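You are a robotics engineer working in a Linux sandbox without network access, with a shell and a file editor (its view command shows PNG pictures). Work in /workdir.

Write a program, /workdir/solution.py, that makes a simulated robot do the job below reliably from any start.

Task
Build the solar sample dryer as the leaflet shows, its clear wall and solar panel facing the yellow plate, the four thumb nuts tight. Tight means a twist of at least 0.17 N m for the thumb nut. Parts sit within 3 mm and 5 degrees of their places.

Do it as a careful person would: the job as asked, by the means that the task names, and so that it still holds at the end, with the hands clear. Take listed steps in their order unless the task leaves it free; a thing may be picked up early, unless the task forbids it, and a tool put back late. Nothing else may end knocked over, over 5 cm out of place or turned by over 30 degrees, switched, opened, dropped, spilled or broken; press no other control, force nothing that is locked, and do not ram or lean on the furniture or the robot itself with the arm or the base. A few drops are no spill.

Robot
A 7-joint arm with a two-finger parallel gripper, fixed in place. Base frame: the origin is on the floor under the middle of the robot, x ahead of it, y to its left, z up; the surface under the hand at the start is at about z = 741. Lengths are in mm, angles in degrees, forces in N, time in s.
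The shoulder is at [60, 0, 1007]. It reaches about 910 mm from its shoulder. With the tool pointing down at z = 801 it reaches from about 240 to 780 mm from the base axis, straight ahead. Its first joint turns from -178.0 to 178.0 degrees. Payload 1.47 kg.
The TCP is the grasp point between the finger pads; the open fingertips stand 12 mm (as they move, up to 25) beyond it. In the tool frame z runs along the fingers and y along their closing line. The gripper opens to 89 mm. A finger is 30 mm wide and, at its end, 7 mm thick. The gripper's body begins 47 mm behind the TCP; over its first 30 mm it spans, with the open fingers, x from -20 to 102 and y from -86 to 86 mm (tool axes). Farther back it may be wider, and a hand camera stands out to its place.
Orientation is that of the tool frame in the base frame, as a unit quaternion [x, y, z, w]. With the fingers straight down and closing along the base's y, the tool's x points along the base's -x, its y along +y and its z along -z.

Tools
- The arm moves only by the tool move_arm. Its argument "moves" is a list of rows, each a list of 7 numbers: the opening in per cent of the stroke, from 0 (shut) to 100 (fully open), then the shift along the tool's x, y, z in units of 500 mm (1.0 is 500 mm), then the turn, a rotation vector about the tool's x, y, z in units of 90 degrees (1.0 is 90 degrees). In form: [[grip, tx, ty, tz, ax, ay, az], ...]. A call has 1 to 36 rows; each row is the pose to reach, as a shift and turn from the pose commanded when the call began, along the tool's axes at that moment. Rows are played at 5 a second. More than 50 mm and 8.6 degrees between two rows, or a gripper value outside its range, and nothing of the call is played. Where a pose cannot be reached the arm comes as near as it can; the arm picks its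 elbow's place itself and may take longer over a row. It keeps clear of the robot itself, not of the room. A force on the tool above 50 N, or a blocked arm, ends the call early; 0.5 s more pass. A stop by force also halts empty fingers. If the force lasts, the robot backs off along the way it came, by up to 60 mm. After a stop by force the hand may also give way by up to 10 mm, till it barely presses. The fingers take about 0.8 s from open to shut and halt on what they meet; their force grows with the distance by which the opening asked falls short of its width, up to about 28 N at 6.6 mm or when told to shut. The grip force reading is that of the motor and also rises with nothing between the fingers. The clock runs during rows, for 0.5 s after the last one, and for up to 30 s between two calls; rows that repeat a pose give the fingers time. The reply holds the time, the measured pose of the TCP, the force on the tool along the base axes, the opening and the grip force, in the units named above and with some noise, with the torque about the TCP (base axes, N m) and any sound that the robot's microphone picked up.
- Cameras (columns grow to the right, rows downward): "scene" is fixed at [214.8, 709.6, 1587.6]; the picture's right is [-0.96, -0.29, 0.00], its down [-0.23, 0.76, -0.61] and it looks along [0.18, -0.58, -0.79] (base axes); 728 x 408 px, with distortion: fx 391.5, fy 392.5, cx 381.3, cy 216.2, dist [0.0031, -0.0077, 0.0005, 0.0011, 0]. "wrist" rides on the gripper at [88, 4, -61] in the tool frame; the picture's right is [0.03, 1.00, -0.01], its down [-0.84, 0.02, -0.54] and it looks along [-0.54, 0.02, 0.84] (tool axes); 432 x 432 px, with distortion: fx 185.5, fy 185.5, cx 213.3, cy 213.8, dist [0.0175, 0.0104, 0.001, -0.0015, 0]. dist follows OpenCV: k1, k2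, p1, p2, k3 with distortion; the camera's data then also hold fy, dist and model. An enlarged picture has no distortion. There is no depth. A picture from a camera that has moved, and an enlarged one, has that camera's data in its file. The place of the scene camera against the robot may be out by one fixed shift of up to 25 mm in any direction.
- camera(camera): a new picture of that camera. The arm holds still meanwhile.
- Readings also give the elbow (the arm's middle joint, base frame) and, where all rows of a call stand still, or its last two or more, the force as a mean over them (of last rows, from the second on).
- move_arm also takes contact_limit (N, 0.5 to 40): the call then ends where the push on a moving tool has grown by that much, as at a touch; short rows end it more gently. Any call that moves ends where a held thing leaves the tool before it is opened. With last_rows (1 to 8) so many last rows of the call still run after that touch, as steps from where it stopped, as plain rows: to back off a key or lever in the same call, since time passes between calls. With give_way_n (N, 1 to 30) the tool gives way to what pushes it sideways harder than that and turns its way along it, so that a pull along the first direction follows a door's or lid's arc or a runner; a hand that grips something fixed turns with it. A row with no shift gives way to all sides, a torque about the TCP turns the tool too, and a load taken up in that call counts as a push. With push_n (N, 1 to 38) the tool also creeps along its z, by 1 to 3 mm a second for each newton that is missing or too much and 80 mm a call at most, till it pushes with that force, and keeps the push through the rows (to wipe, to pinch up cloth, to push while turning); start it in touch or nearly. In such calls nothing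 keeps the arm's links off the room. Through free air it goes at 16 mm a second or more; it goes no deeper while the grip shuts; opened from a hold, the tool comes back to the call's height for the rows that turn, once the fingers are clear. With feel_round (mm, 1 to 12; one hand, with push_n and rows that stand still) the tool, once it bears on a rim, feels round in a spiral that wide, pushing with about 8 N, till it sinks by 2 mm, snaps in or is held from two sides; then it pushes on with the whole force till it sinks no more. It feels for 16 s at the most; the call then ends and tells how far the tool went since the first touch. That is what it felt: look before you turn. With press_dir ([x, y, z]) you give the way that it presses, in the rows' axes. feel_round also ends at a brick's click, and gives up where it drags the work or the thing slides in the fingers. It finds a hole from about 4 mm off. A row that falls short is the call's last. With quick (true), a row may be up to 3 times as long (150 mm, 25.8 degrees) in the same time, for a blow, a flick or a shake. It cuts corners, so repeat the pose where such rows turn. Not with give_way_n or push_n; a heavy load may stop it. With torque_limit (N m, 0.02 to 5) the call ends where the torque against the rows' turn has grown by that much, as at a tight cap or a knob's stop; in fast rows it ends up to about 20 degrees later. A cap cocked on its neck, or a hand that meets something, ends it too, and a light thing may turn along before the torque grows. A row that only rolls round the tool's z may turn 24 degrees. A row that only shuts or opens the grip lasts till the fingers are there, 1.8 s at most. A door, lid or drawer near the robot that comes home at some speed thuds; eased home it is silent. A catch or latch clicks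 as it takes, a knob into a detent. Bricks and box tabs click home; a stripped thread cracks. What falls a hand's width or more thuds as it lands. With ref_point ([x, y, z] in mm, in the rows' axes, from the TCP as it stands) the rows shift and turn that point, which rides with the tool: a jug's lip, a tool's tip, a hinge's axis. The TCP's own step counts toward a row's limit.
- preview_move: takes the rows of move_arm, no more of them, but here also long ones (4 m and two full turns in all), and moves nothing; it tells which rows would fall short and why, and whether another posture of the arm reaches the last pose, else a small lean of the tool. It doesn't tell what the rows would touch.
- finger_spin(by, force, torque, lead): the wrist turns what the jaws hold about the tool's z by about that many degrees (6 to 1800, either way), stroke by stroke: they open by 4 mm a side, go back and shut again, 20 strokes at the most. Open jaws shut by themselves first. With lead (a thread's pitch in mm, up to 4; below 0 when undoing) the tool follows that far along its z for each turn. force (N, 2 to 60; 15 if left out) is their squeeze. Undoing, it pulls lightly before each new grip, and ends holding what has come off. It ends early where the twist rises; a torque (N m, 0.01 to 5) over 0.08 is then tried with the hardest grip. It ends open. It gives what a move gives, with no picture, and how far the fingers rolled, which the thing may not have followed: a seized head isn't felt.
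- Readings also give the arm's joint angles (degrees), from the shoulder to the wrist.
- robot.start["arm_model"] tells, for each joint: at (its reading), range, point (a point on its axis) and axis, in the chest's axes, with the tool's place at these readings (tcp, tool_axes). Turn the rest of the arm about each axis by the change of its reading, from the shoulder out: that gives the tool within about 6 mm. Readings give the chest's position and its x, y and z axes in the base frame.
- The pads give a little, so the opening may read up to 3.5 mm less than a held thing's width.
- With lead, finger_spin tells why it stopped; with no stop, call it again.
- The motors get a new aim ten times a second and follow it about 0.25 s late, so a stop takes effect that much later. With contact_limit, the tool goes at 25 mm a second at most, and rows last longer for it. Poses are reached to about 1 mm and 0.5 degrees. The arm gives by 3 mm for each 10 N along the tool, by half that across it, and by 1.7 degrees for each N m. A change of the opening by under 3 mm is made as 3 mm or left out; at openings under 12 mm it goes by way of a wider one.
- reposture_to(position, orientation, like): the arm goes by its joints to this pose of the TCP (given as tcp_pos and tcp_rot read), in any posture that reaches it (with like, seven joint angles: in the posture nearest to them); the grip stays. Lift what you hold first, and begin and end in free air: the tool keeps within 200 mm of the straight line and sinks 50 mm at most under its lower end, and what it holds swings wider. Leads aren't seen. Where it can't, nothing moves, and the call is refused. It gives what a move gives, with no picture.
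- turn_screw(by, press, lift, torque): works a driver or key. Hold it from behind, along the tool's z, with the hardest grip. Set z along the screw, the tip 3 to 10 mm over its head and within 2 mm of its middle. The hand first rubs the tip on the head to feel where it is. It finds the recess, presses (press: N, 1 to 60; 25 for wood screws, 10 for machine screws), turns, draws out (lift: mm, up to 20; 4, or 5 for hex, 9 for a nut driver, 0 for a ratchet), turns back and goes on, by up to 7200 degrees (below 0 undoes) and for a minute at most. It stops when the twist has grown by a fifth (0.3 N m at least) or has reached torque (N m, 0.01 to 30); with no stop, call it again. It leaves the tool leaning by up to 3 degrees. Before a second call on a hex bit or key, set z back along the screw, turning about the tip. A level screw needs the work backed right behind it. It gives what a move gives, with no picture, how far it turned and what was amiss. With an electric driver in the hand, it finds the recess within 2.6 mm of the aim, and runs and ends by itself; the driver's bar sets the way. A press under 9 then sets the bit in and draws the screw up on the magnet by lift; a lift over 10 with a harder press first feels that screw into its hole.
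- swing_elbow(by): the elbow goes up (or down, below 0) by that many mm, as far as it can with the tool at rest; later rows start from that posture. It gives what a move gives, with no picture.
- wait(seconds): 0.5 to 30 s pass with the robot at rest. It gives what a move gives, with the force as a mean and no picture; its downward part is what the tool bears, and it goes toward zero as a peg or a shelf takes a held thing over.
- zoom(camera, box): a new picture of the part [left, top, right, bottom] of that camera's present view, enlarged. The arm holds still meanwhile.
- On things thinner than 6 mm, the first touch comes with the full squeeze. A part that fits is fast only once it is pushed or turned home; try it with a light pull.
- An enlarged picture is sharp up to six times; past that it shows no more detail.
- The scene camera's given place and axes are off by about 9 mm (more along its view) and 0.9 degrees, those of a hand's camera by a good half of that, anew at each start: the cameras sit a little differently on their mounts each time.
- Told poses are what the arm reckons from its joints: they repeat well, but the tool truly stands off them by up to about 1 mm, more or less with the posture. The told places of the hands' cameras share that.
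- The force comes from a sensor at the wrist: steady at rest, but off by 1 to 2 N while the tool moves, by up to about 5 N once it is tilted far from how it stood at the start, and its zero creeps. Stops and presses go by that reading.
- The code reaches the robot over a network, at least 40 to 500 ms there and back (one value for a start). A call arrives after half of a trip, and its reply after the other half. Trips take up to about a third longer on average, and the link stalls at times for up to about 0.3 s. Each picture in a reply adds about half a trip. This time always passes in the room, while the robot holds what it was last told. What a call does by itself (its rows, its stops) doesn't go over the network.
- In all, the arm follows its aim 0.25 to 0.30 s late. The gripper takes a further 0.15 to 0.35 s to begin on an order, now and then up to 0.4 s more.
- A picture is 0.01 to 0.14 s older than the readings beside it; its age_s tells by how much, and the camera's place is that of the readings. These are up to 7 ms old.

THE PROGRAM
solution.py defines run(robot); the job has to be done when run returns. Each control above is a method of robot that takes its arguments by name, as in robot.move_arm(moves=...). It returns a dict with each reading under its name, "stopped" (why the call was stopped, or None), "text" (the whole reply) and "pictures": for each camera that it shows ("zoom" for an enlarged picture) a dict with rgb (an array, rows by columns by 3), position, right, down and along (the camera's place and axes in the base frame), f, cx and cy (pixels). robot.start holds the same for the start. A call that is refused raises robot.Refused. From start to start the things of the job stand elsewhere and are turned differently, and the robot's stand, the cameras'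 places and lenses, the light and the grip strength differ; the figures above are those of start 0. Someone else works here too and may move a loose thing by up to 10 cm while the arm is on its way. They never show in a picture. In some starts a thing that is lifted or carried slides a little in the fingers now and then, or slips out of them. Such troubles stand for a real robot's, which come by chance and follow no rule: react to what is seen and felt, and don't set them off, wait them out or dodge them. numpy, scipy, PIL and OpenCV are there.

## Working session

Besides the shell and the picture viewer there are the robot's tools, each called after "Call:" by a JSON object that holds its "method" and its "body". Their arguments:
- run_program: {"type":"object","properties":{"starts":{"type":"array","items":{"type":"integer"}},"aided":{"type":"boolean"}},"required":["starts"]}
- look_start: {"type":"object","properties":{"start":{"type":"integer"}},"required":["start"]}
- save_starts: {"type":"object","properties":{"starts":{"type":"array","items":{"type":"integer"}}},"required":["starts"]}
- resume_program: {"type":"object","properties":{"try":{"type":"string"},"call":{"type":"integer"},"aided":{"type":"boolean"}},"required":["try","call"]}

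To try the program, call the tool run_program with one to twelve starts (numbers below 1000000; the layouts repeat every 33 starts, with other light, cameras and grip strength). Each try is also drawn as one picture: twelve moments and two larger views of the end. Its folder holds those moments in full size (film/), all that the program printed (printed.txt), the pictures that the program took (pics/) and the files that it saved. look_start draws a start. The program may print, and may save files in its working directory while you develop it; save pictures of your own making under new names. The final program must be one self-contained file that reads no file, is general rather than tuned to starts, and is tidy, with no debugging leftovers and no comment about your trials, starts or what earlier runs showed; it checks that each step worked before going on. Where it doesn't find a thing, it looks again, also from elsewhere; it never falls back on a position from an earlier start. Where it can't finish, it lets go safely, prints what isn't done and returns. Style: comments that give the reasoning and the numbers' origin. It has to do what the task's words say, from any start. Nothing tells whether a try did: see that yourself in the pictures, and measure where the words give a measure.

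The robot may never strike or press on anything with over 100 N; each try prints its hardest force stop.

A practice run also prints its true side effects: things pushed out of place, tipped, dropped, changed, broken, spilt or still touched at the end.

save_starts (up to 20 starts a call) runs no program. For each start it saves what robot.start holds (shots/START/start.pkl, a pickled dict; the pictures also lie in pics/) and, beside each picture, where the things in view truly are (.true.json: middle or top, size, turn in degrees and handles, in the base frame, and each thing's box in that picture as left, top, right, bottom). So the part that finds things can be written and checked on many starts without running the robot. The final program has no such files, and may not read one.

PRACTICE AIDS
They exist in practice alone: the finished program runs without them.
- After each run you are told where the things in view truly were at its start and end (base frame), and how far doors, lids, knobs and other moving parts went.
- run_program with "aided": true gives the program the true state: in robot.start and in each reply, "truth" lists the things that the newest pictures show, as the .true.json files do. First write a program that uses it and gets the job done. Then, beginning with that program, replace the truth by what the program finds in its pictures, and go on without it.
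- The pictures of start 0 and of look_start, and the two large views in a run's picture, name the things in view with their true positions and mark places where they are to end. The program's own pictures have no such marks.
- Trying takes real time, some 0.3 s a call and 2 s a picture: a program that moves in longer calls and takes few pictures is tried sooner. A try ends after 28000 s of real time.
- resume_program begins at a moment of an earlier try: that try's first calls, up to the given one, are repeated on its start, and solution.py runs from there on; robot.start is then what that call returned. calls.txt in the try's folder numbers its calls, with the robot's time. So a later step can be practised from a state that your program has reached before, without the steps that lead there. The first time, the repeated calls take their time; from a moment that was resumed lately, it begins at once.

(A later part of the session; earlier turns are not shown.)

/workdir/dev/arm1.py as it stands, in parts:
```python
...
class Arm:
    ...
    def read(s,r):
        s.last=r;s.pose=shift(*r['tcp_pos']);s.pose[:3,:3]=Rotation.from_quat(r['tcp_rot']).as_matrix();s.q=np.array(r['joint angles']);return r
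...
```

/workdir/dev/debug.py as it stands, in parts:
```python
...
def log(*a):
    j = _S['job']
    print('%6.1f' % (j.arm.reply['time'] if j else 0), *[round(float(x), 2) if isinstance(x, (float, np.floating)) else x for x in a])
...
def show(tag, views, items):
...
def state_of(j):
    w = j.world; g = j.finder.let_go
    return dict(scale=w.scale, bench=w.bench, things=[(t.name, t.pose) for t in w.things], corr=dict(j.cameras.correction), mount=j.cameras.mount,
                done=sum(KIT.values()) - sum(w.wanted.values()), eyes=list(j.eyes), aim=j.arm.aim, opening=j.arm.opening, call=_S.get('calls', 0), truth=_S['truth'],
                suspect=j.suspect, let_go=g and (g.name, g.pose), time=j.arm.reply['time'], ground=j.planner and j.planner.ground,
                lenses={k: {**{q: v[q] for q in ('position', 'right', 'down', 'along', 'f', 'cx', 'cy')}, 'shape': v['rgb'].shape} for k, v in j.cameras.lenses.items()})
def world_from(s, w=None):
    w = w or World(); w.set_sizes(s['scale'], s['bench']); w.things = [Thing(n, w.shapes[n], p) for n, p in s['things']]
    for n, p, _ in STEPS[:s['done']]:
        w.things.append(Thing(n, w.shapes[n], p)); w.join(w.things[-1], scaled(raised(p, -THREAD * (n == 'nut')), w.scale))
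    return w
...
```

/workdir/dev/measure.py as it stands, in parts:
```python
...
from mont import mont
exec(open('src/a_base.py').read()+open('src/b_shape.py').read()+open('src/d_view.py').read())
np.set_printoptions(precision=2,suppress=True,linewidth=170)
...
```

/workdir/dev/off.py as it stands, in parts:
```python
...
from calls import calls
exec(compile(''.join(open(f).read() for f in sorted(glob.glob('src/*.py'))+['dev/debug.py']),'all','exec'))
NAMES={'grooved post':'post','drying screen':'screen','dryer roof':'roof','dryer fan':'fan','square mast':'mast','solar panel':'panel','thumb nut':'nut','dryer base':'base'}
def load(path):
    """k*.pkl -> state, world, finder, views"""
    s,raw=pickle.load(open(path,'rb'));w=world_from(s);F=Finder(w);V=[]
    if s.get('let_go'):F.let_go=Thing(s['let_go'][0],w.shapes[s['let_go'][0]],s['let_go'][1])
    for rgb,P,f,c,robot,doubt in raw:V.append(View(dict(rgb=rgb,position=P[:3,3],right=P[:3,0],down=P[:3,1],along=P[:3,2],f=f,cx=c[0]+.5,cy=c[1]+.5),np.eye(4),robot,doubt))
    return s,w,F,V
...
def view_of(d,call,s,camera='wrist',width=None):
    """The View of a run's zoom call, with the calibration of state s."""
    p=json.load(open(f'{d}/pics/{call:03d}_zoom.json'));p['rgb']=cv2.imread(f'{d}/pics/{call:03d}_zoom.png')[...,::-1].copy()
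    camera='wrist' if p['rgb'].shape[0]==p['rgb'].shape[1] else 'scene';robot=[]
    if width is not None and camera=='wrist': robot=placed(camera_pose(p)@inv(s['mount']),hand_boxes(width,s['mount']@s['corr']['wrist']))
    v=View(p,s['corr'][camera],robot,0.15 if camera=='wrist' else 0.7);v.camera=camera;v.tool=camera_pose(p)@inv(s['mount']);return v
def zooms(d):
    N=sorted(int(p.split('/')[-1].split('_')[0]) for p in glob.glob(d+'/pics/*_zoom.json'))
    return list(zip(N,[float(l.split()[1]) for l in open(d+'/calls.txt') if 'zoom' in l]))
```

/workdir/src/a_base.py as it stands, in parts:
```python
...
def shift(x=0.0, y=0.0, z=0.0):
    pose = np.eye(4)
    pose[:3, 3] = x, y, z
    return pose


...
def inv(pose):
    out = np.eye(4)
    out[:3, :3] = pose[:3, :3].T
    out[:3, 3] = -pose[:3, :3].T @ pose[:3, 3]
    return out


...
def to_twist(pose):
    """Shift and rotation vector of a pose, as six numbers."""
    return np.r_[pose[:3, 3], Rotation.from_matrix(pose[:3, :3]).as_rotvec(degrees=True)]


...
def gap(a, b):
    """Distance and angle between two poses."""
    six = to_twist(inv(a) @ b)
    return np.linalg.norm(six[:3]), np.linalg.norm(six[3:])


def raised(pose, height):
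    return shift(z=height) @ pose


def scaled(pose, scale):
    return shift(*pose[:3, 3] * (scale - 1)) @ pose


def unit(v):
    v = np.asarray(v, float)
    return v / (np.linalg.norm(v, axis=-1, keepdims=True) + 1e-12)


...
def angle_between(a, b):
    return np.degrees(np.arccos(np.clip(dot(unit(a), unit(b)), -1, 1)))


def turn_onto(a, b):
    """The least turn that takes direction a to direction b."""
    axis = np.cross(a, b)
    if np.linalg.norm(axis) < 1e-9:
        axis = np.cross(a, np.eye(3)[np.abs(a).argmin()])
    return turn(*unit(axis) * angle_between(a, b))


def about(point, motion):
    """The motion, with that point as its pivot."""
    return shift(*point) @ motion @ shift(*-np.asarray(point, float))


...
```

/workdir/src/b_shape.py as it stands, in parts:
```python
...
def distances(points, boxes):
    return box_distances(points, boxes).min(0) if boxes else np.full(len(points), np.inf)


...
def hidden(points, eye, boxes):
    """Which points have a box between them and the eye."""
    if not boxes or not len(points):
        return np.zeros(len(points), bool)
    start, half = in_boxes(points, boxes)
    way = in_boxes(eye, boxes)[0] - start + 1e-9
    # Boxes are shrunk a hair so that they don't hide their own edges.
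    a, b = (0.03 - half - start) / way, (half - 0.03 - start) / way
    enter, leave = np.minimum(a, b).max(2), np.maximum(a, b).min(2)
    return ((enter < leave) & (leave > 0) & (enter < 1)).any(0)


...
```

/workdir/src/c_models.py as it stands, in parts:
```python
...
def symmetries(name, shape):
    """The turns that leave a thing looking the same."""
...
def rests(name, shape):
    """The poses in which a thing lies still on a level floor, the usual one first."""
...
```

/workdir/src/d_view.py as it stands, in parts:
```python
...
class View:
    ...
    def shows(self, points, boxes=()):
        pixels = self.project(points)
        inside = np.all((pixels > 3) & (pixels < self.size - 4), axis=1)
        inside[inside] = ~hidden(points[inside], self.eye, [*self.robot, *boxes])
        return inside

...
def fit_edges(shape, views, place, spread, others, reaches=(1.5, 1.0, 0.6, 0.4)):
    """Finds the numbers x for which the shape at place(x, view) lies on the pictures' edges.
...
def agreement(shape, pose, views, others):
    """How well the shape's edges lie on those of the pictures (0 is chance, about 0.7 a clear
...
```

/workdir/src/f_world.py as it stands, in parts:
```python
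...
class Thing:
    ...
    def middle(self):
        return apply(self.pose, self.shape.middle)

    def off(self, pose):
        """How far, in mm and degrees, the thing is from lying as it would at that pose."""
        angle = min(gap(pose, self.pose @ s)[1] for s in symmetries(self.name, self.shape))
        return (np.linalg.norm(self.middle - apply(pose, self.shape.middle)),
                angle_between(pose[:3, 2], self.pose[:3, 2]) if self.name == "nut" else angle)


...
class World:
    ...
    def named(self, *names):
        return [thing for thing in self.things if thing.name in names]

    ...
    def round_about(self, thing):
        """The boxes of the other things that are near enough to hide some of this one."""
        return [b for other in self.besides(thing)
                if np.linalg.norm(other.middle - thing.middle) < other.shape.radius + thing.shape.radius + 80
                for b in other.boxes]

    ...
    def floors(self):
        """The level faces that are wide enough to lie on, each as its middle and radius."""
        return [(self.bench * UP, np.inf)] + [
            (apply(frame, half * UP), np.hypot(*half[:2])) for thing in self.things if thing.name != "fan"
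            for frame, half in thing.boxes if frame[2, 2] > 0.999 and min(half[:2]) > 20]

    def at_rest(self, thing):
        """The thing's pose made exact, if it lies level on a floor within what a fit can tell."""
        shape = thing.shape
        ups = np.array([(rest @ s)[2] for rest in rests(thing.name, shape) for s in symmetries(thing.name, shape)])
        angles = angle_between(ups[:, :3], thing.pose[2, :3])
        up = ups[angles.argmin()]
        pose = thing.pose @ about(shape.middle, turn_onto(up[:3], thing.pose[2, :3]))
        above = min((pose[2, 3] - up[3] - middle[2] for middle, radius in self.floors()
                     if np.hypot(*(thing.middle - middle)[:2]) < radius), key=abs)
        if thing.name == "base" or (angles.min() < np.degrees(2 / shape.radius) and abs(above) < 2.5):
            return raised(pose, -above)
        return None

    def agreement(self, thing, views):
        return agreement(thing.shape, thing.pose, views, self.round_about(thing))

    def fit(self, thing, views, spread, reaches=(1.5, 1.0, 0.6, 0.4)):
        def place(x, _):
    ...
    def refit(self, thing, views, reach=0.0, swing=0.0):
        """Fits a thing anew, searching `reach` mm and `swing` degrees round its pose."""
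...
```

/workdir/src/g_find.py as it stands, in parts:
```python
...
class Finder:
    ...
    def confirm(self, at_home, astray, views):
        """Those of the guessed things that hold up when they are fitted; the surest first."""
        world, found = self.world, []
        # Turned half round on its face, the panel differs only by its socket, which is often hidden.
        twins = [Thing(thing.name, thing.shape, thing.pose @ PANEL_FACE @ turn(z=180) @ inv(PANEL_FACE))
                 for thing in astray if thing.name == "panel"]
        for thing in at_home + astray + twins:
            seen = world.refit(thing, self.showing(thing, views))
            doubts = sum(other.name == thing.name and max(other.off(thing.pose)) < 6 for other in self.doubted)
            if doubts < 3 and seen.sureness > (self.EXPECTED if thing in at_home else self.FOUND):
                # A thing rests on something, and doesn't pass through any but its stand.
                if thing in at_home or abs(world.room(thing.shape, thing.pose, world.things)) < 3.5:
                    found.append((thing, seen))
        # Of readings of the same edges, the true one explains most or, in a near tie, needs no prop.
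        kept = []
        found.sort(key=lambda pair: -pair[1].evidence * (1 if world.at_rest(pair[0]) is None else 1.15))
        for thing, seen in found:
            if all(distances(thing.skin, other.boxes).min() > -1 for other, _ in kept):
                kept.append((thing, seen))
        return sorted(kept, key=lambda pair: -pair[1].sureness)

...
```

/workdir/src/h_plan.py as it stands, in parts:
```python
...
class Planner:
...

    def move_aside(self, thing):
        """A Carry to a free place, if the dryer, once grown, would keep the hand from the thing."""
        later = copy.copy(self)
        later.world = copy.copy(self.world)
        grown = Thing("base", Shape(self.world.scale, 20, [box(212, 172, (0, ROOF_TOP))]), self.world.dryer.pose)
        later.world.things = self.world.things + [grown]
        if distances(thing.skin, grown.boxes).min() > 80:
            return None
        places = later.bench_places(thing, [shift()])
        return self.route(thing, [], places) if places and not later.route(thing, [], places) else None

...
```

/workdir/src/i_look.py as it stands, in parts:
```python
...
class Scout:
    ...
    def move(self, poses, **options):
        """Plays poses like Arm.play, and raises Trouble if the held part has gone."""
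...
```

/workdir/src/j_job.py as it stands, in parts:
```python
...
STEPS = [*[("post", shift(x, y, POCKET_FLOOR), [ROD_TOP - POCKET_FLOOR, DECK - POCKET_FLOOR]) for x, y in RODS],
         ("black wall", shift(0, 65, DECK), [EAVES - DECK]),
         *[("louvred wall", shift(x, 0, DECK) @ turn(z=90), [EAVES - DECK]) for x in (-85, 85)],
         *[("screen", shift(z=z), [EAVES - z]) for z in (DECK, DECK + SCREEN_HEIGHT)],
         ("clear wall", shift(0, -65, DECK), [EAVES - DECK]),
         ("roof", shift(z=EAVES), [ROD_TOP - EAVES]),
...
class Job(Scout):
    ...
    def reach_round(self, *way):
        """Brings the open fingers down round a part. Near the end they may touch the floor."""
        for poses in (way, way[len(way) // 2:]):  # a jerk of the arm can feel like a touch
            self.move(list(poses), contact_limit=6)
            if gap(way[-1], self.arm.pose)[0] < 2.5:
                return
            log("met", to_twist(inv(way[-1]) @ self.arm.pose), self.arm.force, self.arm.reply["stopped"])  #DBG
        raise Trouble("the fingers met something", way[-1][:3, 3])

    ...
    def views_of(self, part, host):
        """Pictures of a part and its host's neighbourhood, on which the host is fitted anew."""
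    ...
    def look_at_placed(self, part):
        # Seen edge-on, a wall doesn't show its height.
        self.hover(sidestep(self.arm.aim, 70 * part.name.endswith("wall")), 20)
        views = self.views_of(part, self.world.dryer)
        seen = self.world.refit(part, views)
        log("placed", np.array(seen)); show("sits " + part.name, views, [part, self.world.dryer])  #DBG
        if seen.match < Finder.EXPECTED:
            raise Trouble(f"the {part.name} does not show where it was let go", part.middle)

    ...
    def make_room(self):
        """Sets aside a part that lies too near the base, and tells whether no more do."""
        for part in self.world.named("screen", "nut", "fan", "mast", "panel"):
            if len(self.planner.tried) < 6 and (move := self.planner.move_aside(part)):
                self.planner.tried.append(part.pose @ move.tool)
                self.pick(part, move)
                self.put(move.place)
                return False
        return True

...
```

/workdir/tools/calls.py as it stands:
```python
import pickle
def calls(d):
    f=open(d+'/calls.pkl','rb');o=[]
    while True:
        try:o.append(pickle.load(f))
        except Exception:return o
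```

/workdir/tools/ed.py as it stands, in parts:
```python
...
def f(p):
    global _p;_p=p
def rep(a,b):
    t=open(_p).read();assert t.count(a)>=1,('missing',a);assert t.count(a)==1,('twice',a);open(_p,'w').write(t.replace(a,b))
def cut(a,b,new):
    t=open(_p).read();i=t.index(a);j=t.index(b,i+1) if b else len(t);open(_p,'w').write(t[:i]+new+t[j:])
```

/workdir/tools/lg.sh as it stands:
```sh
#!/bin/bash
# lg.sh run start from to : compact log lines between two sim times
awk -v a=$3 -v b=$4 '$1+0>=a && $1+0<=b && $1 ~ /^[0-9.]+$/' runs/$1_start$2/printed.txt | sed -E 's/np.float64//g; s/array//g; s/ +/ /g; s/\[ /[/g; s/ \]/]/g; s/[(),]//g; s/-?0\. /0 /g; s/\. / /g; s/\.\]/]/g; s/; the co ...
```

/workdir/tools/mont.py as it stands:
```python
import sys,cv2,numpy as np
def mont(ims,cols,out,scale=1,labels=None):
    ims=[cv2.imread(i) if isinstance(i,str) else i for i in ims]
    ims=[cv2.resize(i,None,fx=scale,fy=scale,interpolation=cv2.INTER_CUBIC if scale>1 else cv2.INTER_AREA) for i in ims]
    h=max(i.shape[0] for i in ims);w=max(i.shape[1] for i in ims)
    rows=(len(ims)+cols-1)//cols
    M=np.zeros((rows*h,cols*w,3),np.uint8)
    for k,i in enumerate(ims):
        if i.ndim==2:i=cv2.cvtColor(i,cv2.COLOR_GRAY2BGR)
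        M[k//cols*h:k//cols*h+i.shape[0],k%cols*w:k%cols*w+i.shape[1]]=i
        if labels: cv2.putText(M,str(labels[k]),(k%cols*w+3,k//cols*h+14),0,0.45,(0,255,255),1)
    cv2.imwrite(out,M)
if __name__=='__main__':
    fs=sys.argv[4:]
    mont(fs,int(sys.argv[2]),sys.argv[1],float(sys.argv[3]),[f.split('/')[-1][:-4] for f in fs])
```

View /workdir/v/m1.png

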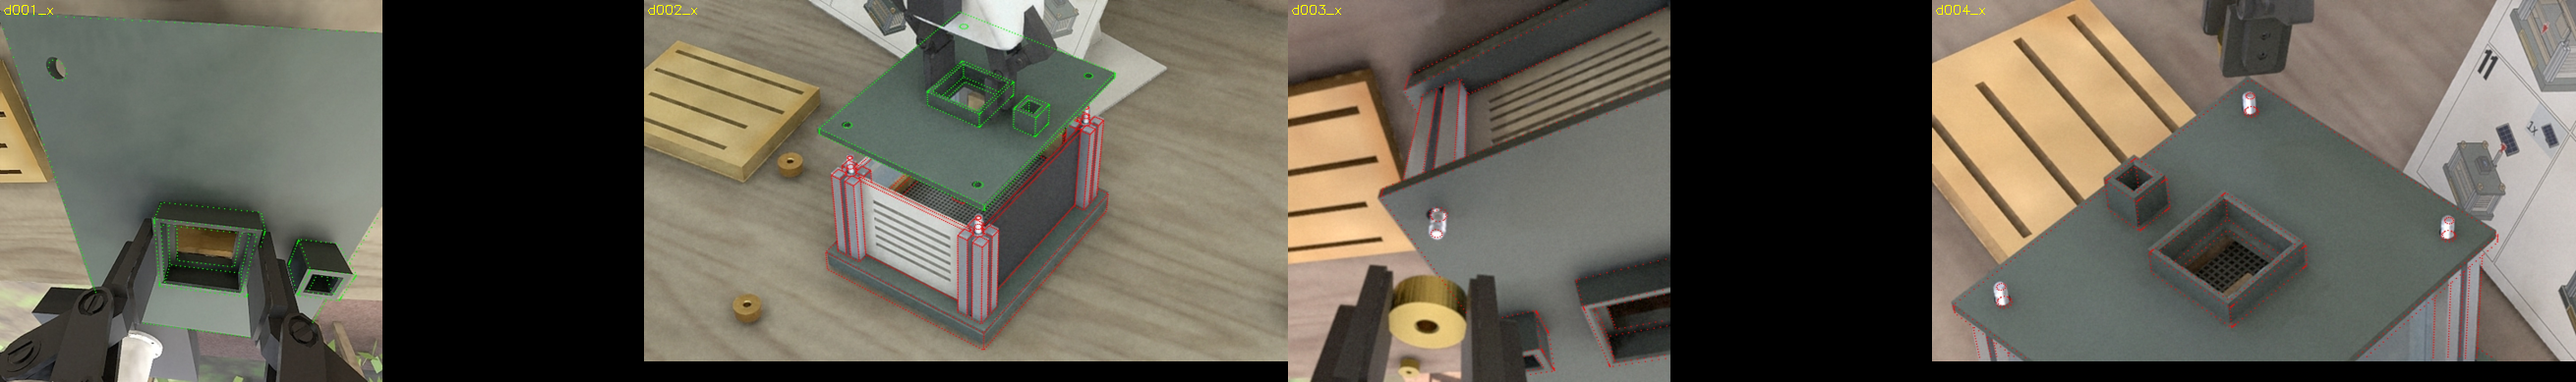

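```bash
cd /workdir && grep -h " scene " runs/025_start{43,17,5}/printed.txt | sed -E 's/ +/ /g'; cat > dev/x_scene.py <<'E'
exec(open('dev/off.py').read())
for d in sorted(glob.glob('runs/025_start*')):
    C=pickle.load(open(d+'/checkpoints.pkl','rb'));Z=zooms(d)
    T=[float(l.split()[0]) for l in open(d+'/printed.txt') if ' sits ' in l and 'nut' not in l]
    row=[]
    for t in T[0:12:2]:
        s=[c for c in C if c['time']>=t][0];N=[n for n,t_ in Z if t_>=t][:2];w=world_from(s);V=[view_of(d,n,s,width=s['opening']) for n in N];b=w.dryer;P=b.pose
        if V[1].camera!='scene':continue
        r=[]
        for v in V:
            b.pose=P;v.doubt=.01;a=w.refit(b,[v],4,2);r.append((b.pose,a.match))
        row.append('%s %.2f %.2f'%(to_twist(inv(r[0][0])@r[1][0])[[0,1,2,5]].round(1),r[0][1],r[1][1]))
    print(d[5:],*row,sep=' | ')
E
python dev/x_scene.py | sed -E 's/ +/ /g; s/\[ /[/g; s/ \]/]/g'
```

```text
 178.7 scene [-0.3 -0.51 -1.39 0.49 1.26 0.36] 0.61
 178.7 scene [ 0.06 -0.29 3.83 0.15 -0.04 0. ] 0.68
 144.8 scene [-0.63 -0.72 1.32 0.67 -0.43 -0.12] 0.61
 144.8 scene [-0.49 -0.38 1.53 0.16 -0.03 -0.08] 0.66
 154.7 scene [ -1.15 -0.74 -12.26 -0.3 -0.95 0.26] 0.63
 154.7 scene [-0.1 -0.33 1.47 0.26 -0.17 -0.12] 0.69
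025_start1 | [0.6 -0.7 -0.2 0.] 0.74 0.79 | [-0.6 -0.5 -0.1 0.] 0.77 0.71 | [0. -0.4 -0.7 -0.1] 0.69 0.67 | [0.7 -0.5 0.1 0.1] 0.64 0.68 | [1. -0.8 0.1 -0.1] 0.73 0.72 | [1.1 -1.1 0.4 -0.2] 0.69 0.60
025_start13 | [-0.1 -0. -0.2 0.1] 0.75 0.74 | [-0.7 0.6 -0.3 -0.] 0.80 0.64 | [-0.6 1. -0.8 -0.] 0.68 0.73 | [-0.7 0.9 -1.2 -0.] 0.71 0.59 | [-0.6 0.7 -1.1 -0.1] 0.66 0.56 | [-0.6 0.1 -0.3 -0.] 0.54 0.62
025_start16 | [0.3 0. -0.1 -0.1] 0.69 0.72 | [-0.2 0.3 0.1 -0.1] 0.76 0.65 | [-1.4 0.9 -1.3 -0.] 0.68 0.61 | [-1.2 0.7 -1.3 0.] 0.68 0.69 | [-0.7 0.3 -0.7 0.1] 0.62 0.57 | [-0.2 0.2 -0.5 -0.1] 0.52 0.63
025_start17 | [-0.6 0.1 0.6 -0.1] 0.67 0.64 | [-0.4 0.4 -0.1 -0.1] 0.70 0.67 | [0.3 1.3 -0.5 -0.] 0.65 0.55 | [0.2 1.2 -0.8 -0.] 0.64 0.56 | [0.7 1.5 -0.4 -0.] 0.64 0.52 | [-0.4 0.6 0.2 -0.3] 0.60 0.59
025_start18 | [-0.4 0.2 0.1 -0.3] 0.76 0.74 | [-0. 0. 0. -0.1] 0.81 0.70 | [-1.1 0.1 0.3 -0.2] 0.69 0.49 | [-0.2 0.6 -0.5 -0.4] 0.74 0.66 | [-0.4 0.3 0.1 -0.2] 0.70 0.51 | [-1.2 0.6 0.5 0.2] 0.69 0.62
025_start19 | [0. -0.1 0.5 -0.] 0.72 0.74 | [0.6 -0.4 0.7 -0.3] 0.82 0.67 | [0.1 0. 0.4 0.1] 0.62 0.70 | [-0.3 -0.2 -0.5 0.] 0.69 0.61 | [-0.4 0.3 -0.5 -0.] 0.66 0.57 | [-0.6 -0.1 -0.4 -0.] 0.58 0.62
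025_start41 | [0.6 0.2 0.6 -0.1] 0.69 0.79 | [0.5 0.6 -0.2 -0.2] 0.79 0.71 | [0.6 1.5 0.1 -0.3] 0.70 0.65 | [1. -0.2 1.1 -0.2] 0.70 0.74 | [1. 0.6 0. -0.4] 0.66 0.60 | [0.3 0.6 -0.4 -0.2] 0.64 0.68
025_start43 | [1.3 0.4 0.4 -0.] 0.78 0.65 | [0.9 0.2 0.1 -0.1] 0.69 0.63 | [2.3 0.9 1.1 0.] 0.72 0.61 | [1.8 0.2 1.3 0.1] 0.71 0.68 | [2.1 1. 1.3 0.1] 0.65 0.50 | [1.7 0.9 1.1 -0.1] 0.67 0.59
025_start48 | [-0. 0.1 0.4 -0.] 0.67 0.73 | [0.3 0.6 0.5 0.1] 0.79 0.66 | [1.8 -0.4 1.5 -0.1] 0.68 0.63 | [1.4 -0.1 1. -0.1] 0.73 0.67 | [-0.2 0.5 -0.1 0.1] 0.66 0.55 | [-0.3 0.1 -0. -0.] 0.63 0.64
025_start5 | [0.3 0.5 0.1 -0.4] 0.68 0.76 | [-0. 0.3 -0. -0.1] 0.73 0.74 | [-0.2 0.2 -0. -0.2] 0.60 0.66 | [0.3 0.4 -0.1 -0.6] 0.60 0.64 | [-0.4 0.6 -0.4 -0.2] 0.64 0.64 | [-0.8 0.6 -0.4 -0.1] 0.61 0.62
```

```bash
cd /workdir && tools/lg.sh 025 41 180 215 130; tools/lg.sh 025 41 1775 2083 150; R=runs/025_start41; python tools/mont.py v/m1.png 4 0.5 $R/d001* $(ls $R/*pick_panel* $R/*gone_panel* | head -7)
```

```text
 188.1 look nut [0.5 -1 0.2 0 0 -0] [0.74]
 191.1 look nut [0 -0.1 -0.2 0 0 -0] [0.6 0.7]
 194.9 met [-2.75 -0.08 -7.37 0.02 -0.08 -0.07] [-0.1 -0.2 1.1] stopped in row 2: the force on the tool changed by as much as was 
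 196.1 met [-2.62 0.34 -7.42 0.01 0.08 -0.07] [0.1 -0.3 0.6] stopped in row 1: the force on the tool changed by as much as was ask
 196.1 TROUBLE the fingers met something
 205.3 reposture [66.9 -34.1 -28.9 144.1 -25.4 44.5 19.1]
1777.9 host [0.1 0 0 -0] [0.74 1.61]
1777.9 placed [0.7 1.48 0.58 78.27]
1777.9 sits mast [-0.2 -0.3 0 -0.1 0 0.1] 0.36 0.12
1777.9 STEP panel
1786.6 look panel [-0.7 0.2 1.2 0 -0.3 0.1] [0.72]
1789.0 look panel [-0.1 -0.3 0 0 0 -0] [0.71 0.7]
1798.1 shoved panel [-0.2 -0.4 0.3] None
1813.3 keep 3 round
1813.3 found panel [[863 -25 762] 67 [0.62 6]]
1813.3 plan panel [12 123 6.4 [0 778 777 -27 18 -157] 16 123 5.4 [39 583 957 -24 50 -86]]
1827.3 look panel [0.4 -0.1 0.9 0 -0.2 0.1] [0.68]
1829.6 look panel [0.1 0.5 0 0 0 0] [0.67 0.6]
1839.5 shoved panel [-0.1 -0.4 0.6] None
1854.9 keep 4 round
1854.9 found panel [[854 -40 762] 67 [0.62 5.99]]
1854.9 plan panel [0 127 7.7 [0 774 776 -40 25 -146] 8 127 5.9 [39 583 957 -44 45 -77]]
1873.7 look panel [0.7 0.1 0.9 0 0 -0] [0.7]
1876.0 look panel [-1.3 -0.4 0.2 0.1 0.1 -0.1] [0.67 0.68]
1878.9 met [-1.54 0.57 -2.1 -0.4 -0.12 -0.11] [-0.1 0.2 3.3] None
1879.9 met [-1.58 0.5 -2.03 -0.5 -0.09 -0.08] [-0.08 0.27 3.11] None
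1879.9 TROUBLE the fingers met something
1899.0 keep 5 round
1899.0 plan panel [0 113 7.4 [0 774 776 -40 25 34] 93 113 3.0 [8 561 811 17 18 34] 93 3 0.2 [8 591 792 4 -14 14] 8 3 0.9 [36 592 964 -16 23 82]]
1905.4 look panel [0.6 -0.2 0 0 0 -0] [0.74]
1907.9 look panel [0.1 -0.4 -0.2 0 0 0] [0.71 0.71]
1910.8 met [1.81 -1.55 -1.91 0.26 0.17 0.23] [-0.5 0 3.6] None
1911.8 met [1.81 -1.55 -1.91 0.26 0.17 0.23] [-0.43 0.01 3.54] None
1911.8 TROUBLE the fingers met something
1926.5 keep 6 round
1926.5 plan panel [0 127 9.8 [0 774 776 -40 25 -146] 8 127 5.9 [39 583 957 -44 45 -77]]
1936.8 look panel [0.9 0 0.8 0 0 -0] [0.68]
1939.2 look panel [-0.3 0.1 0.2 0 0 -0] [0.64 0.63]
1942.1 met [-2.2 1.11 -2.46 -0.46 -0.26 0.05] [-0.8 0.7 4.3] None
1943.1 met [-2.16 1.07 -2.33 -0.43 -0.16 0.01] [-0.66 0.73 4.16] None
1943.1 TROUBLE the fingers met something
1962.1 keep 7 round
1962.1 plan panel [0 113 9.4 [0 775 776 -40 25 35] 93 113 3.0 [8 561 811 17 18 34] 93 3 0.2 [8 591 792 4 -14 14] 8 3 0.9 [36 592 964 -16 23 82]]
1968.3 look panel [0.4 -0.2 0.4 0 -0.3 0.1] [0.72]
1970.8 look panel [-0.3 -0.8 0 0 -0.1 0] [0.71 0.66]
1977.4 width 51.4 51.04 [-0.37 -0.42 4.43]
1984.6 hold [1.7 0.4 0.6 -0.1 0.5 0.3] 0.52 0.52
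1988.5 down [-0.1 0.2 -0.6 -0.3 -0.2 0.1] [-0.5 -0.6 1.2]
1993.9 reposture [-51.9 32.6 55.7 123.8 -16.4 22.3 35.3]
2001.2 plan panel [0 3 0.2 [8 591 792 3 -14 14] 33 3 0.9 [36 592 964 -16 23 82]]
2005.6 look panel [0 8.5 2.5 -3.5 0 3.3] [0.08]
2005.6 TROUBLE the panel is not where it was seen
2020.0 keep 8 round
2020.0 found panel [[628 103 762] 67 [0.63 6]]
2020.0 plan panel [0 106 4.0 [13 560 776 -11 -17 28] 31 106 4.8 [38 585 956 19 47 76]]
2042.1 look panel [-0.7 0 -0.1 0 -0.2 0.1] [0.73]
2044.5 look panel [0 -0.2 0.2 0 -0.1 0] [0.72 0.73]
2051.1 width 51.4 51.04 [-0.64 -0.61 3.51]
2057.6 host [-1.1 1.2 -0.4 -0] [0.63 1.32]
2060.8 hold [-0.2 0.5 0.1 0.2 -0.1 0] 0.66 0.61
2060.8 pin [0.1 -0.33 0 0.11 -0.09 0.58] 0.47
2066.9 down [0.1 0 0 0.1 -0.2 -0] [-0.1 -0.5 1]
2066.9 host [0.1 0 0.1 -0] [0.62 1.14]
2070.2 hold [-0.1 0.2 -0.1 -0.1 0 0.2] 0.69 0.69
2078.3 host [0.2 -0.5 -0.1 0] [0.61 1.41]
2078.3 placed [0.67 1.7 0.57 395.42]
2078.3 sits panel [-0.6 -0.2 -0.5 0.4 0 0.4] 0.84 0.52
```

View /workdir/v/m1.png

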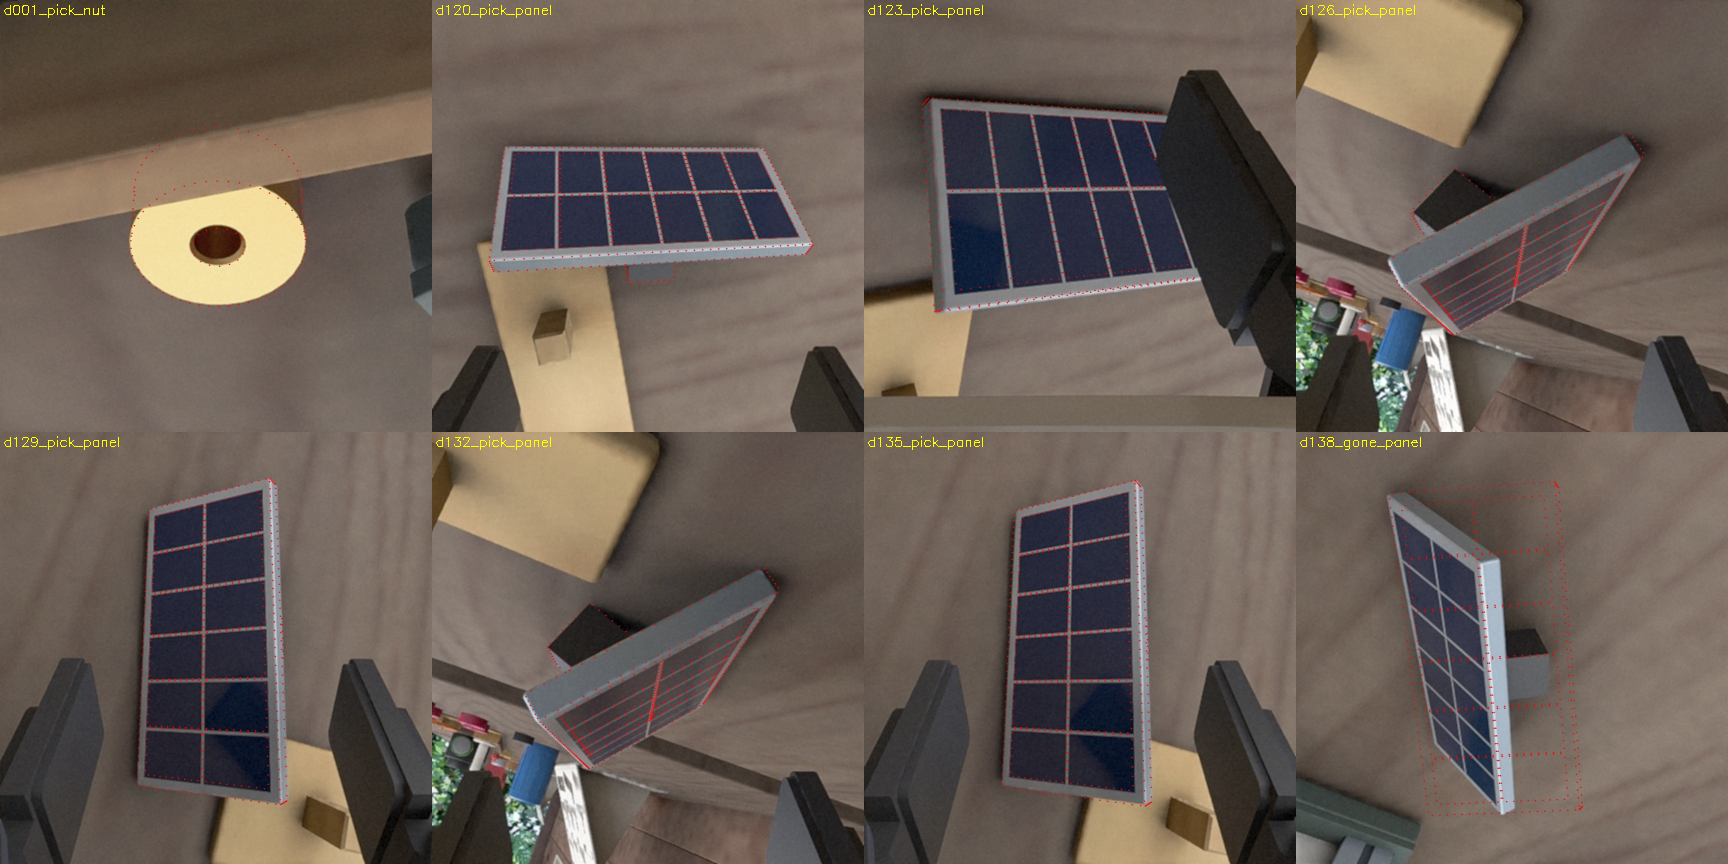

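```bash
cd /workdir && tools/lg.sh 025 41 100 260 150; python - <<'E'
exec(open('dev/off.py').read())
import os,shutil
shutil.rmtree('v/h');os.makedirs('v/h')
s,w,F,V=load('runs/025_start41/k02_round.pkl');os.chdir('v/h');show('x',V[2:3]+V[5:],w.things);os.chdir('../..')
E
python tools/mont.py v/m1.png 2 0.6 v/h/*
```

```text
 108.6 reposture [-23.3 7.6 27.6 94.8 -4.9 55.3 3.2]
 120.1 reposture [29.8 7.6 25.8 94.6 -4.7 55.5 3.2]
 131.7 keep 1 survey
 131.7 found leaflet [[804 481 877] 1 [0.71 0.77]]
 131.7 found rack [[430 549 754] 0 [0.66 3.33]]
 131.7 found roof [[564 14 757] 0 [0.59 3.82]]
 131.7 found screen [[285 689 763] 0 [0.75 2.86] [296 412 762] 0 [0.69 3.97]]
 131.7 found black wall [[445 560 792] 1 [0.64 1.58]]
 131.7 found clear wall [[475 579 791] 1 [0.55 1.48]]
 131.7 found louvred wall [[414 540 793] 0 [0.66 1.66] [385 521 793] 0 [0.64 1.8]]
 131.7 found holder [[745 -45 759] 0 [0.54 3.39]]
 131.7 found panel [[830 -43 762] 67 [0.58 2.34]]
 131.7 found post [[648 341 791] 0 [0.57 2.98] [749 25 791] 0 [0.57 2.94] [432 144 791] 0 [0.52 3.15] [633 174 791] 0 [0.5  3.28]]
 131.7 found fan [[713 155 757] 0 [0.62 3]]
 131.7 found nut [[346 314 750] 0 [0.79 5.33] [194 405 750] 0 [0.77 5.64] [365 207 751] 0 [0.72 4.5] [317 215 750] 0 [0.67 6.26]]
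 131.7 found mast [[699 -74 787] 0 [0.59 1.45]]
 131.7 wall tones [105.0 53.0]
 131.7 reposture [76.6 8.1 30.9 94.6 -5.8 55.5 3.7]
 162.9 scene [1.02 -0.1 1.57 -0.9 0.18 0.22] 0.4
 162.9 scene [0.8 -0.97 15.26 1.2 0.37 0.37] 0.57
 162.9 plan screen [0 0 0.1 [60 475 781 0 0 -53] 3 0 0.0 [60 490 786 0 0 0]]
 162.9 plan nut [0 17 3.1 [48 428 775 -15 -13 -50] 1 17 0.4 [72 585 780 -6 -19 -18]]
 188.1 look nut [0.5 -1 0.2 0 0 -0] [0.74]
 191.1 look nut [0 -0.1 -0.2 0 0 -0] [0.6 0.7]
 194.9 met [-2.75 -0.08 -7.37 0.02 -0.08 -0.07] [-0.1 -0.2 1.1] stopped in row 2: the force on the tool changed by as much as was asked; the commanded
 196.1 met [-2.62 0.34 -7.42 0.01 0.08 -0.07] [0.1 -0.3 0.6] stopped in row 1: the force on the tool changed by as much as was asked; the commanded po
 196.1 TROUBLE the fingers met something
 205.3 reposture [66.9 -34.1 -28.9 144.1 -25.4 44.5 19.1]
 215.7 keep 2 round
 215.7 plan screen [0 0 0.1 [60 475 781 0 0 -53] 3 0 0.0 [60 490 786 0 0 0]]
 215.7 plan nut [0 0 3.8 [48 424 773 0 0 69] 1 0 0.1 [72 580 777 0 0 12]]
 236.1 look nut [0.5 -1.3 -0.2 0 0 3.6] [0.56]
 238.4 look nut [0 -0.2 0 0 0 7.3] [0.56 0.7]
 244.7 width 24.1 24.23 [0.14 -0.41 0.25]
 252.5 hold [-0.2 0.5 -0.1 0 -0.1 -0] 0.45 0.45
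 256.1 down [-0.1 -0.1 0.3 0 -0.1 0] [0.4 -0.3 0.9]
```

View /workdir/v/m1.png

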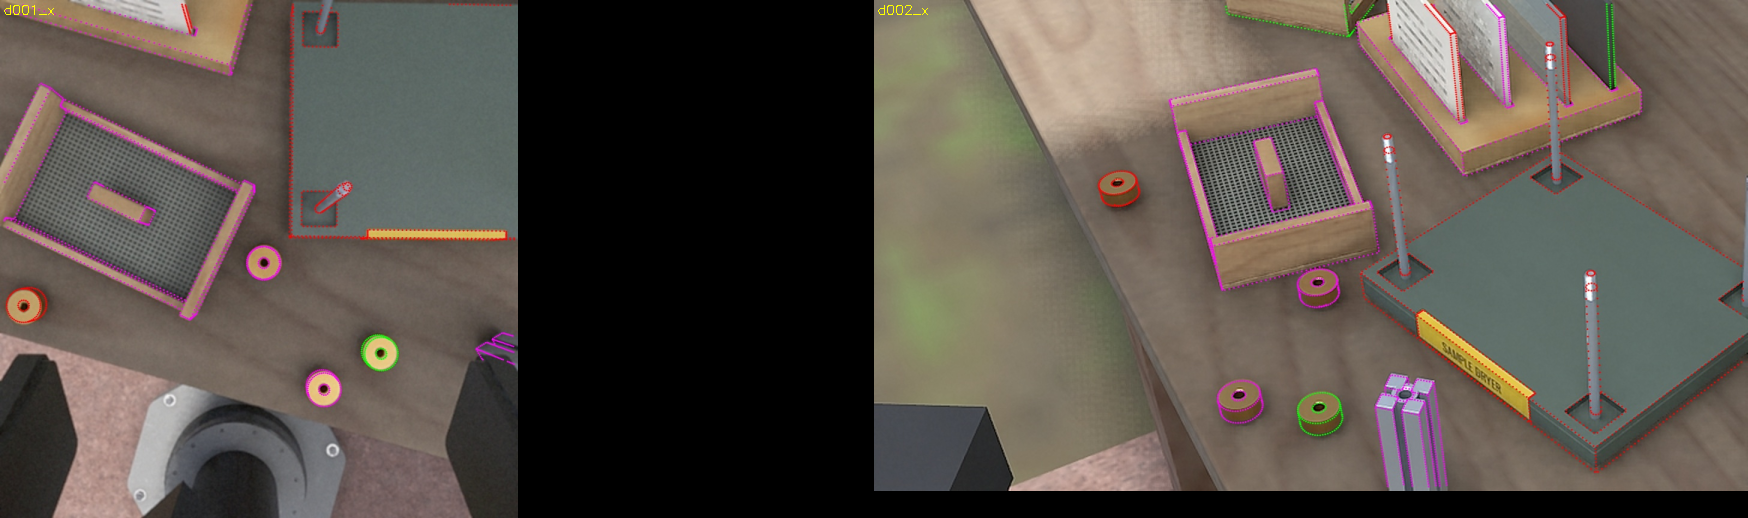

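```bash
cd /workdir && PYTHONPATH=tools python - <<'E'
from ed import *
f('src/d_view.py')
rep("""        inside[inside] = ~hidden(points[inside], self.eye, [*self.robot, *boxes])
        return inside""","""        inside[inside] = ~hidden(points[inside], self.eye, self.robot)
        # An edge that rests on one of the boxes still shows, though a fit may sink it a little.
        inside[inside] = ~hidden(points[inside] + 2 * unit(self.eye - points[inside]), self.eye, boxes)
        return inside""")
rep("""    if not boxes or not len(points):
        return np.zeros(len(points), bool)""","""    if not boxes or not len(points):
        return np.zeros(len(points), bool)""") if False else None
f('src/g_find.py')
rep("""        # Of readings of the same edges, the true one explains most or, in a near tie, needs no prop.
        kept = []
        found.sort(key=lambda pair: -pair[1].evidence * (1 if world.at_rest(pair[0]) is None else 1.15))
""","""        # Of readings of the same edges, the true one explains most and would not topple.
        kept = []
        found.sort(key=lambda pair: -pair[1].evidence * world.poise(pair[0]))
""")
f('src/f_world.py')
cut("    def at_rest(self, thing):","    def agreement(self","""    def at_rest(self, thing):
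        \"\"\"The thing's pose made exact, if it lies level on a floor within what a fit can tell.\"\"\"
        up, tilt = thing.nearest_rest()
        pose = thing.pose @ about(thing.shape.middle, turn_onto(up[:3], thing.pose[2, :3]))
        above = min((pose[2, 3] - up[3] - middle[2] for middle, radius in self.floors()
                     if np.hypot(*(thing.middle - middle)[:2]) < radius), key=abs)
        if thing.name == "base" or (tilt < np.degrees(2 / thing.shape.radius) and abs(above) < 2.5):
            return raised(pose, -above)
        return None

    def poise(self, thing):
        \"\"\"How likely a thing is to lie as it does: by itself, leaning on another, or with no prop.\"\"\"
        if thing.nearest_rest()[1] < 6:
            return 1.0
        return 0.87 if distances(thing.skin, self.round_about(thing)).min() < 7 else 0.6

""")
rep("""    def off(self, pose):""","""    def nearest_rest(self):
        \"\"\"The third row of the resting pose that is most like the thing's, and its tilt from that.\"\"\"
        turns = symmetries(self.name, self.shape)
        ups = np.array([(rest @ s)[2] for rest in rests(self.name, self.shape) for s in turns])
        tilts = angle_between(ups[:, :3], self.pose[2, :3])
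        return ups[tilts.argmin()], tilts.min()

    def off(self, pose):""")
f('src/h_plan.py')
rep("""    def move_aside(self, thing):
        \"\"\"A Carry to a free place, if the dryer, once grown, would keep the hand from the thing.\"\"\"""","""    def move_aside(self, thing, earlier):
        \"\"\"A Carry to a free place, if the dryer would keep the hand from the thing once those
        earlier parts are built in.\"\"\"""")
rep("later.world.things = self.world.things + [grown]","later.world.things = [other for other in self.world.things if other not in earlier] + [grown]")
f('src/j_job.py')
rep("""        for part in self.world.named("screen", "nut", "fan", "mast", "panel"):
            if len(self.planner.tried) < 6 and (move := self.planner.move_aside(part)):""","""        order = [name for name, _, _ in STEPS]
        for part in self.world.named("screen", "nut", "fan", "mast", "panel"):
            earlier = self.world.named(*order[:order.index(part.name)])
            if len(self.planner.tried) < 6 and (move := self.planner.move_aside(part, earlier)):""")
rep("""            self.move(list(poses), contact_limit=6)
            if gap(way[-1], self.arm.pose)[0] < 2.5:""","""            untouched = self.move(list(poses), contact_limit=6)
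            if gap(way[-1], self.arm.pose)[0] < (4 if untouched else 2.5):""")
rep("""        views = self.views_of(part, self.world.dryer)
        seen = self.world.refit(part, views)
""","""        views = self.views_of(part, self.world.dryer)
        seen = self.world.refit(part, views)
        self.align_scene_camera(*views)
""")
f('src/i_look.py')
t=open('src/i_look.py').read().rstrip('\n')+'''

    def align_scene_camera(self, wrist, scene=None):
        """Keeps the scene camera in step with the hand's one, whose sight a held part may block.
        Half of each difference is taken, which averages over the arm's postures."""
        world, dryer = self.world, self.world.dryer
        if scene and world.agreement(dryer, [wrist]).sureness > Finder.FOUND:
            seen = copy.copy(dryer)
            scene.doubt = 0.01
            x, share = fit_edges(dryer.shape, [scene], lambda x, _: shift(*x) @ dryer.pose, (1, 1, 1),
                                 world.round_about(dryer), (2.5, 1.5, 1, 0.6))
            log("align", x, share)  #DBG
            if share > 0.3:
                self.cameras.correction["scene"] @= inv(scene.pose) @ shift(*-x / 2) @ scene.pose
'''
open('src/i_look.py','w').write(t.replace("            seen = copy.copy(dryer)\n",""))
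f('dev/debug.py'); rep("corr=dict(j.cameras.correction)","corr=copy.deepcopy(j.cameras.correction)")
E
sed -n '/def floors/,/def fit(/p' src/f_world.py | tail -28
cat > dev/x_wall.py <<'E'
exec(open('dev/off.py').read())
for d in sorted(glob.glob('runs/02[5]_start*')):
    C=pickle.load(open(d+'/checkpoints.pkl','rb'));Z=zooms(d);row=[]
    L=[l for l in open(d+'/printed.txt')]
    for a,l in zip(L,L[1:]):
        if ' placed ' in a and ' sits ' in l and ('wall' in l or 'screen' in l or 'fan' in l):
            t=float(l.split()[0]);s=[c for c in C if c['time']<t-1][-1];w=world_from(s);name,pose,_=STEPS[s['done']]
            V=[view_of(d,n,s,width=19 if 'wall' in l else 55) for n in [n for n,t_ in Z if t_>=t][:2]];p=w.named(name)[0]
            p.pose=w.dryer.pose@scaled(pose,w.scale);w.refit(w.dryer,V,4,2);G=w.dryer.pose@scaled(pose,w.scale);p.pose=raised(G,-.2);m=w.refit(p,V)
            row.append('%s %.1f/%.1f>%.1f/%.1f'%(name[:2],*map(float,l.split()[-2:]),*p.off(G)))
    print(d[9:],*row)
E
python dev/x_wall.py
```

```text
    def floors(self):
        """The level faces that are wide enough to lie on, each as its middle and radius."""
        return [(self.bench * UP, np.inf)] + [
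            (apply(frame, half * UP), np.hypot(*half[:2])) for thing in self.things if thing.name != "fan"
            for frame, half in thing.boxes if frame[2, 2] > 0.999 and min(half[:2]) > 20]

    def at_rest(self, thing):
        """The thing's pose made exact, if it lies level on a floor within what a fit can tell."""
        up, tilt = thing.nearest_rest()
        pose = thing.pose @ about(thing.shape.middle, turn_onto(up[:3], thing.pose[2, :3]))
        above = min((pose[2, 3] - up[3] - middle[2] for middle, radius in self.floors()
                     if np.hypot(*(thing.middle - middle)[:2]) < radius), key=abs)
        if thing.name == "base" or (tilt < np.degrees(2 / thing.shape.radius) and abs(above) < 2.5):
            return raised(pose, -above)
        return None

    def poise(self, thing):
        """How likely a thing is to lie as it does: by itself, leaning on another, or with no prop."""
        if thing.nearest_rest()[1] < 6:
            return 1.0
        return 0.87 if distances(thing.skin, self.round_about(thing)).min() < 7 else 0.6

    def agreement(self, thing, views):
        return agreement(thing.shape, thing.pose, views, self.round_about(thing))

    def fit(self, thing, views, spread, reaches=(1.5, 1.0, 0.6, 0.4)):
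start1 bl 3.2/3.3>1.9/1.5 bl 2.4/3.4>1.2/2.4 lo 0.1/0.2>0.6/0.4 lo 0.7/0.1>0.7/0.1 sc 0.4/0.1>0.4/0.1 sc 1.1/0.7>1.0/0.7 cl 0.6/0.7>0.4/0.3 fa 0.5/0.1>0.5/0.1
start13 bl 1.4/1.6>1.7/0.3 lo 1.8/0.2>1.7/0.2 lo 0.5/0.6>0.5/0.7 sc 0.4/0.1>0.3/0.1 sc 0.5/0.3>0.5/0.4 cl 0.9/0.1>0.8/0.1 fa 0.5/0.3>0.5/0.3
start16 bl 1.5/2.6>1.6/0.2 lo 1.1/0.5>1.4/0.2 lo 0.6/0.1>0.6/0.1 sc 1.0/0.1>1.0/0.1 sc 0.3/0.3>0.3/0.3 cl 1.1/0.2>0.2/0.3 fa 0.2/0.1>0.2/0.1
start17 bl 2.4/2.3>1.7/0.9 lo 2.7/0.5>2.6/0.4 lo 0.7/0.4>1.3/0.8 sc 1.0/0.1>1.0/0.2 sc 0.7/0.6>0.7/0.6 cl 1.9/0.3>0.9/0.3 fa 0.4/0.4>0.4/0.4
start18 bl 1.8/0.8>2.3/1.4 lo 1.3/0.4>1.3/0.4 lo 1.0/0.3>0.9/0.3 sc 0.6/0.1>0.6/0.0 sc 0.8/0.3>0.8/0.3 cl 1.4/1.0>0.5/0.2 fa 0.6/0.4>0.7/0.4
start19 bl 0.7/0.4>1.2/0.3 lo 1.9/0.2>1.6/0.2 lo 1.0/0.3>0.6/1.0 sc 0.3/0.1>0.3/0.1 sc 0.8/0.2>0.8/0.2 cl 0.9/0.1>0.9/0.1 fa 0.3/0.1>0.3/0.1
start41 bl 1.4/2.3>2.3/1.1 lo 0.2/0.3>0.4/0.3 lo 1.1/0.3>1.0/0.2 sc 0.7/0.2>0.8/0.3 sc 0.5/0.4>0.5/0.4 cl 2.1/1.1>1.7/0.2 fa 0.7/0.2>0.6/0.2
start43 bl 0.8/1.3>2.0/0.2 lo 1.5/2.6>1.4/0.4 lo 0.8/0.3>0.8/0.3 sc 1.1/0.2>1.0/0.3 sc 0.9/0.4>1.0/0.4 cl 1.5/0.9>1.3/0.8 fa 0.3/0.1>0.3/0.1
start48 bl 1.3/0.2>1.3/0.5 lo 2.5/3.3>0.6/0.5 lo 1.5/0.2>1.4/0.2 sc 0.8/0.1>0.5/0.0 sc 0.6/0.8>0.6/0.8 cl 1.3/0.5>1.2/0.2 fa 0.4/0.2>0.2/0.2
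start5 bl 1.1/0.5>0.5/0.3 lo 1.5/0.3>1.4/0.3 lo 4.7/5.9>0.7/0.9 lo 0.9/0.8>0.4/0.6 sc 0.8/0.3>0.8/0.3 sc 0.4/0.1>0.3/0.2 cl 0.9/0.3>0.8/0.3 fa 0.4/0.1>0.4/0.1
```

```bash
cd /workdir && sed -i "s|            row.append(.*|            if 'wall' in name: row.append('%s %s'%(name[:2],(apply(inv(G),p.middle)-p.shape.middle).round(1)))|" dev/x_wall.py && python dev/x_wall.py | sed -E 's/ +/ /g; s/\[ /[/g; s/ \]/]/g'; cat dev/t_find.py | head -30
```

```text
start1 bl [-1.9 0.2 0.] bl [-1. -0.6 0.4] lo [-0.4 0.1 -0.4] lo [-0.2 0.2 0.6] cl [-0.1 -0.2 -0.3]
start13 bl [0.4 -0.9 -1.5] lo [0.8 0.7 1.3] lo [-0.2 0.5 0.1] cl [0.6 0.5 0.2]
start16 bl [-1. 0.2 -1.3] lo [0.5 -0.5 1.2] lo [-0.3 0.1 0.5] cl [0. 0.1 -0.1]
start17 bl [-0.2 0.7 -1.5] lo [-0.2 -0.7 2.5] lo [1.1 -0.4 -0.4] cl [0.5 0.6 0.5]
start18 bl [1.8 0.9 1.1] lo [-0.6 -0.3 1.1] lo [-0.1 -0.5 0.8] cl [0.1 -0.1 -0.5]
start19 bl [0.4 -0.8 -0.8] lo [-0.5 1. 1.1] lo [-0.5 0.3 0.1] cl [0.9 -0.1 -0.]
start41 bl [0.4 -1.3 1.8] lo [0.4 0.2 0.2] lo [-0.3 0.8 0.5] cl [1.5 0.8 -0.]
start43 bl [-2. 0.1 -0.1] lo [-1.1 0.2 -0.7] lo [-0.3 0. 0.8] cl [0.6 -0.2 -1.1]
start48 bl [0. 0.7 -1.1] lo [-0.3 0.4 -0.3] lo [0.5 0.9 1.] cl [-1.1 0. -0.6]
start5 bl [0.3 0.3 -0.3] lo [0.6 0.8 1.] lo [-0.5 0.5 -0.2] lo [-0.1 0.2 0.3] cl [0.7 0.5 -0.1]
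exec(open('dev/off.py').read())
cal=pickle.load(open('data/cal.pkl','rb'))
_log=log
def log(*a):
    if a[0]=='  cand' and a[1] not in('leaflet','black wall') and any('|' in x for x in a):print('    ',*a[1:])
_S['verbose']=1
for n in map(int,sys.argv[1:]):
    out,truth,mount=pickle.load(open(f'data/{n}.pkl','rb'));C,B,s=cal[n]
    w=World();w.set_sizes(s,B[2,3]);w.things=[Thing('base',w.shapes['base'],B)]
    V=[View(p,C,placed(T,hand_boxes(wd,mount@C)),.5) for tag,p,T,wd in out if tag=='survey']
    t0=time.time();F=Finder(w);F.take_stock(V);o=[]
    for t in w.things:
        a=w.agreement(t,V);d=min([np.linalg.norm(t.middle-u['centre']) for u in truth if NAMES.get(u['name'],u['name'])==t.name],default=-1)
        if a.match<.45 or (d>3 and t.name not in('nut','base')):o.append('%s %.2f/%.1f d%.0f t%.0f'%(t.name,a.match,a.sights,d,angle_between(t.pose[:3,2],UP)))
    un=[u['name'] for u in truth if min([np.linalg.norm(t.middle-u['centre']) for t in w.named(NAMES.get(u['name'],u['name']))],default=99)>5]
    ro=[round(wrap(heading(t.pose[:3,0])-u['yaw'])) for u in truth for t in w.named(NAMES.get(u['name'])) if t.name in('roof','panel')]
    rk=[round(apply(inv(w.named('rack')[0].pose),t.middle)[1]) for t in w.named('black wall')]
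    print(n,'%.0fs'%(time.time()-t0),'missing',w.missing(),'unmatched',un,ro,rk,[t.name for t in w.things if t.pose[2,2]<.99],' | '.join(o))
```

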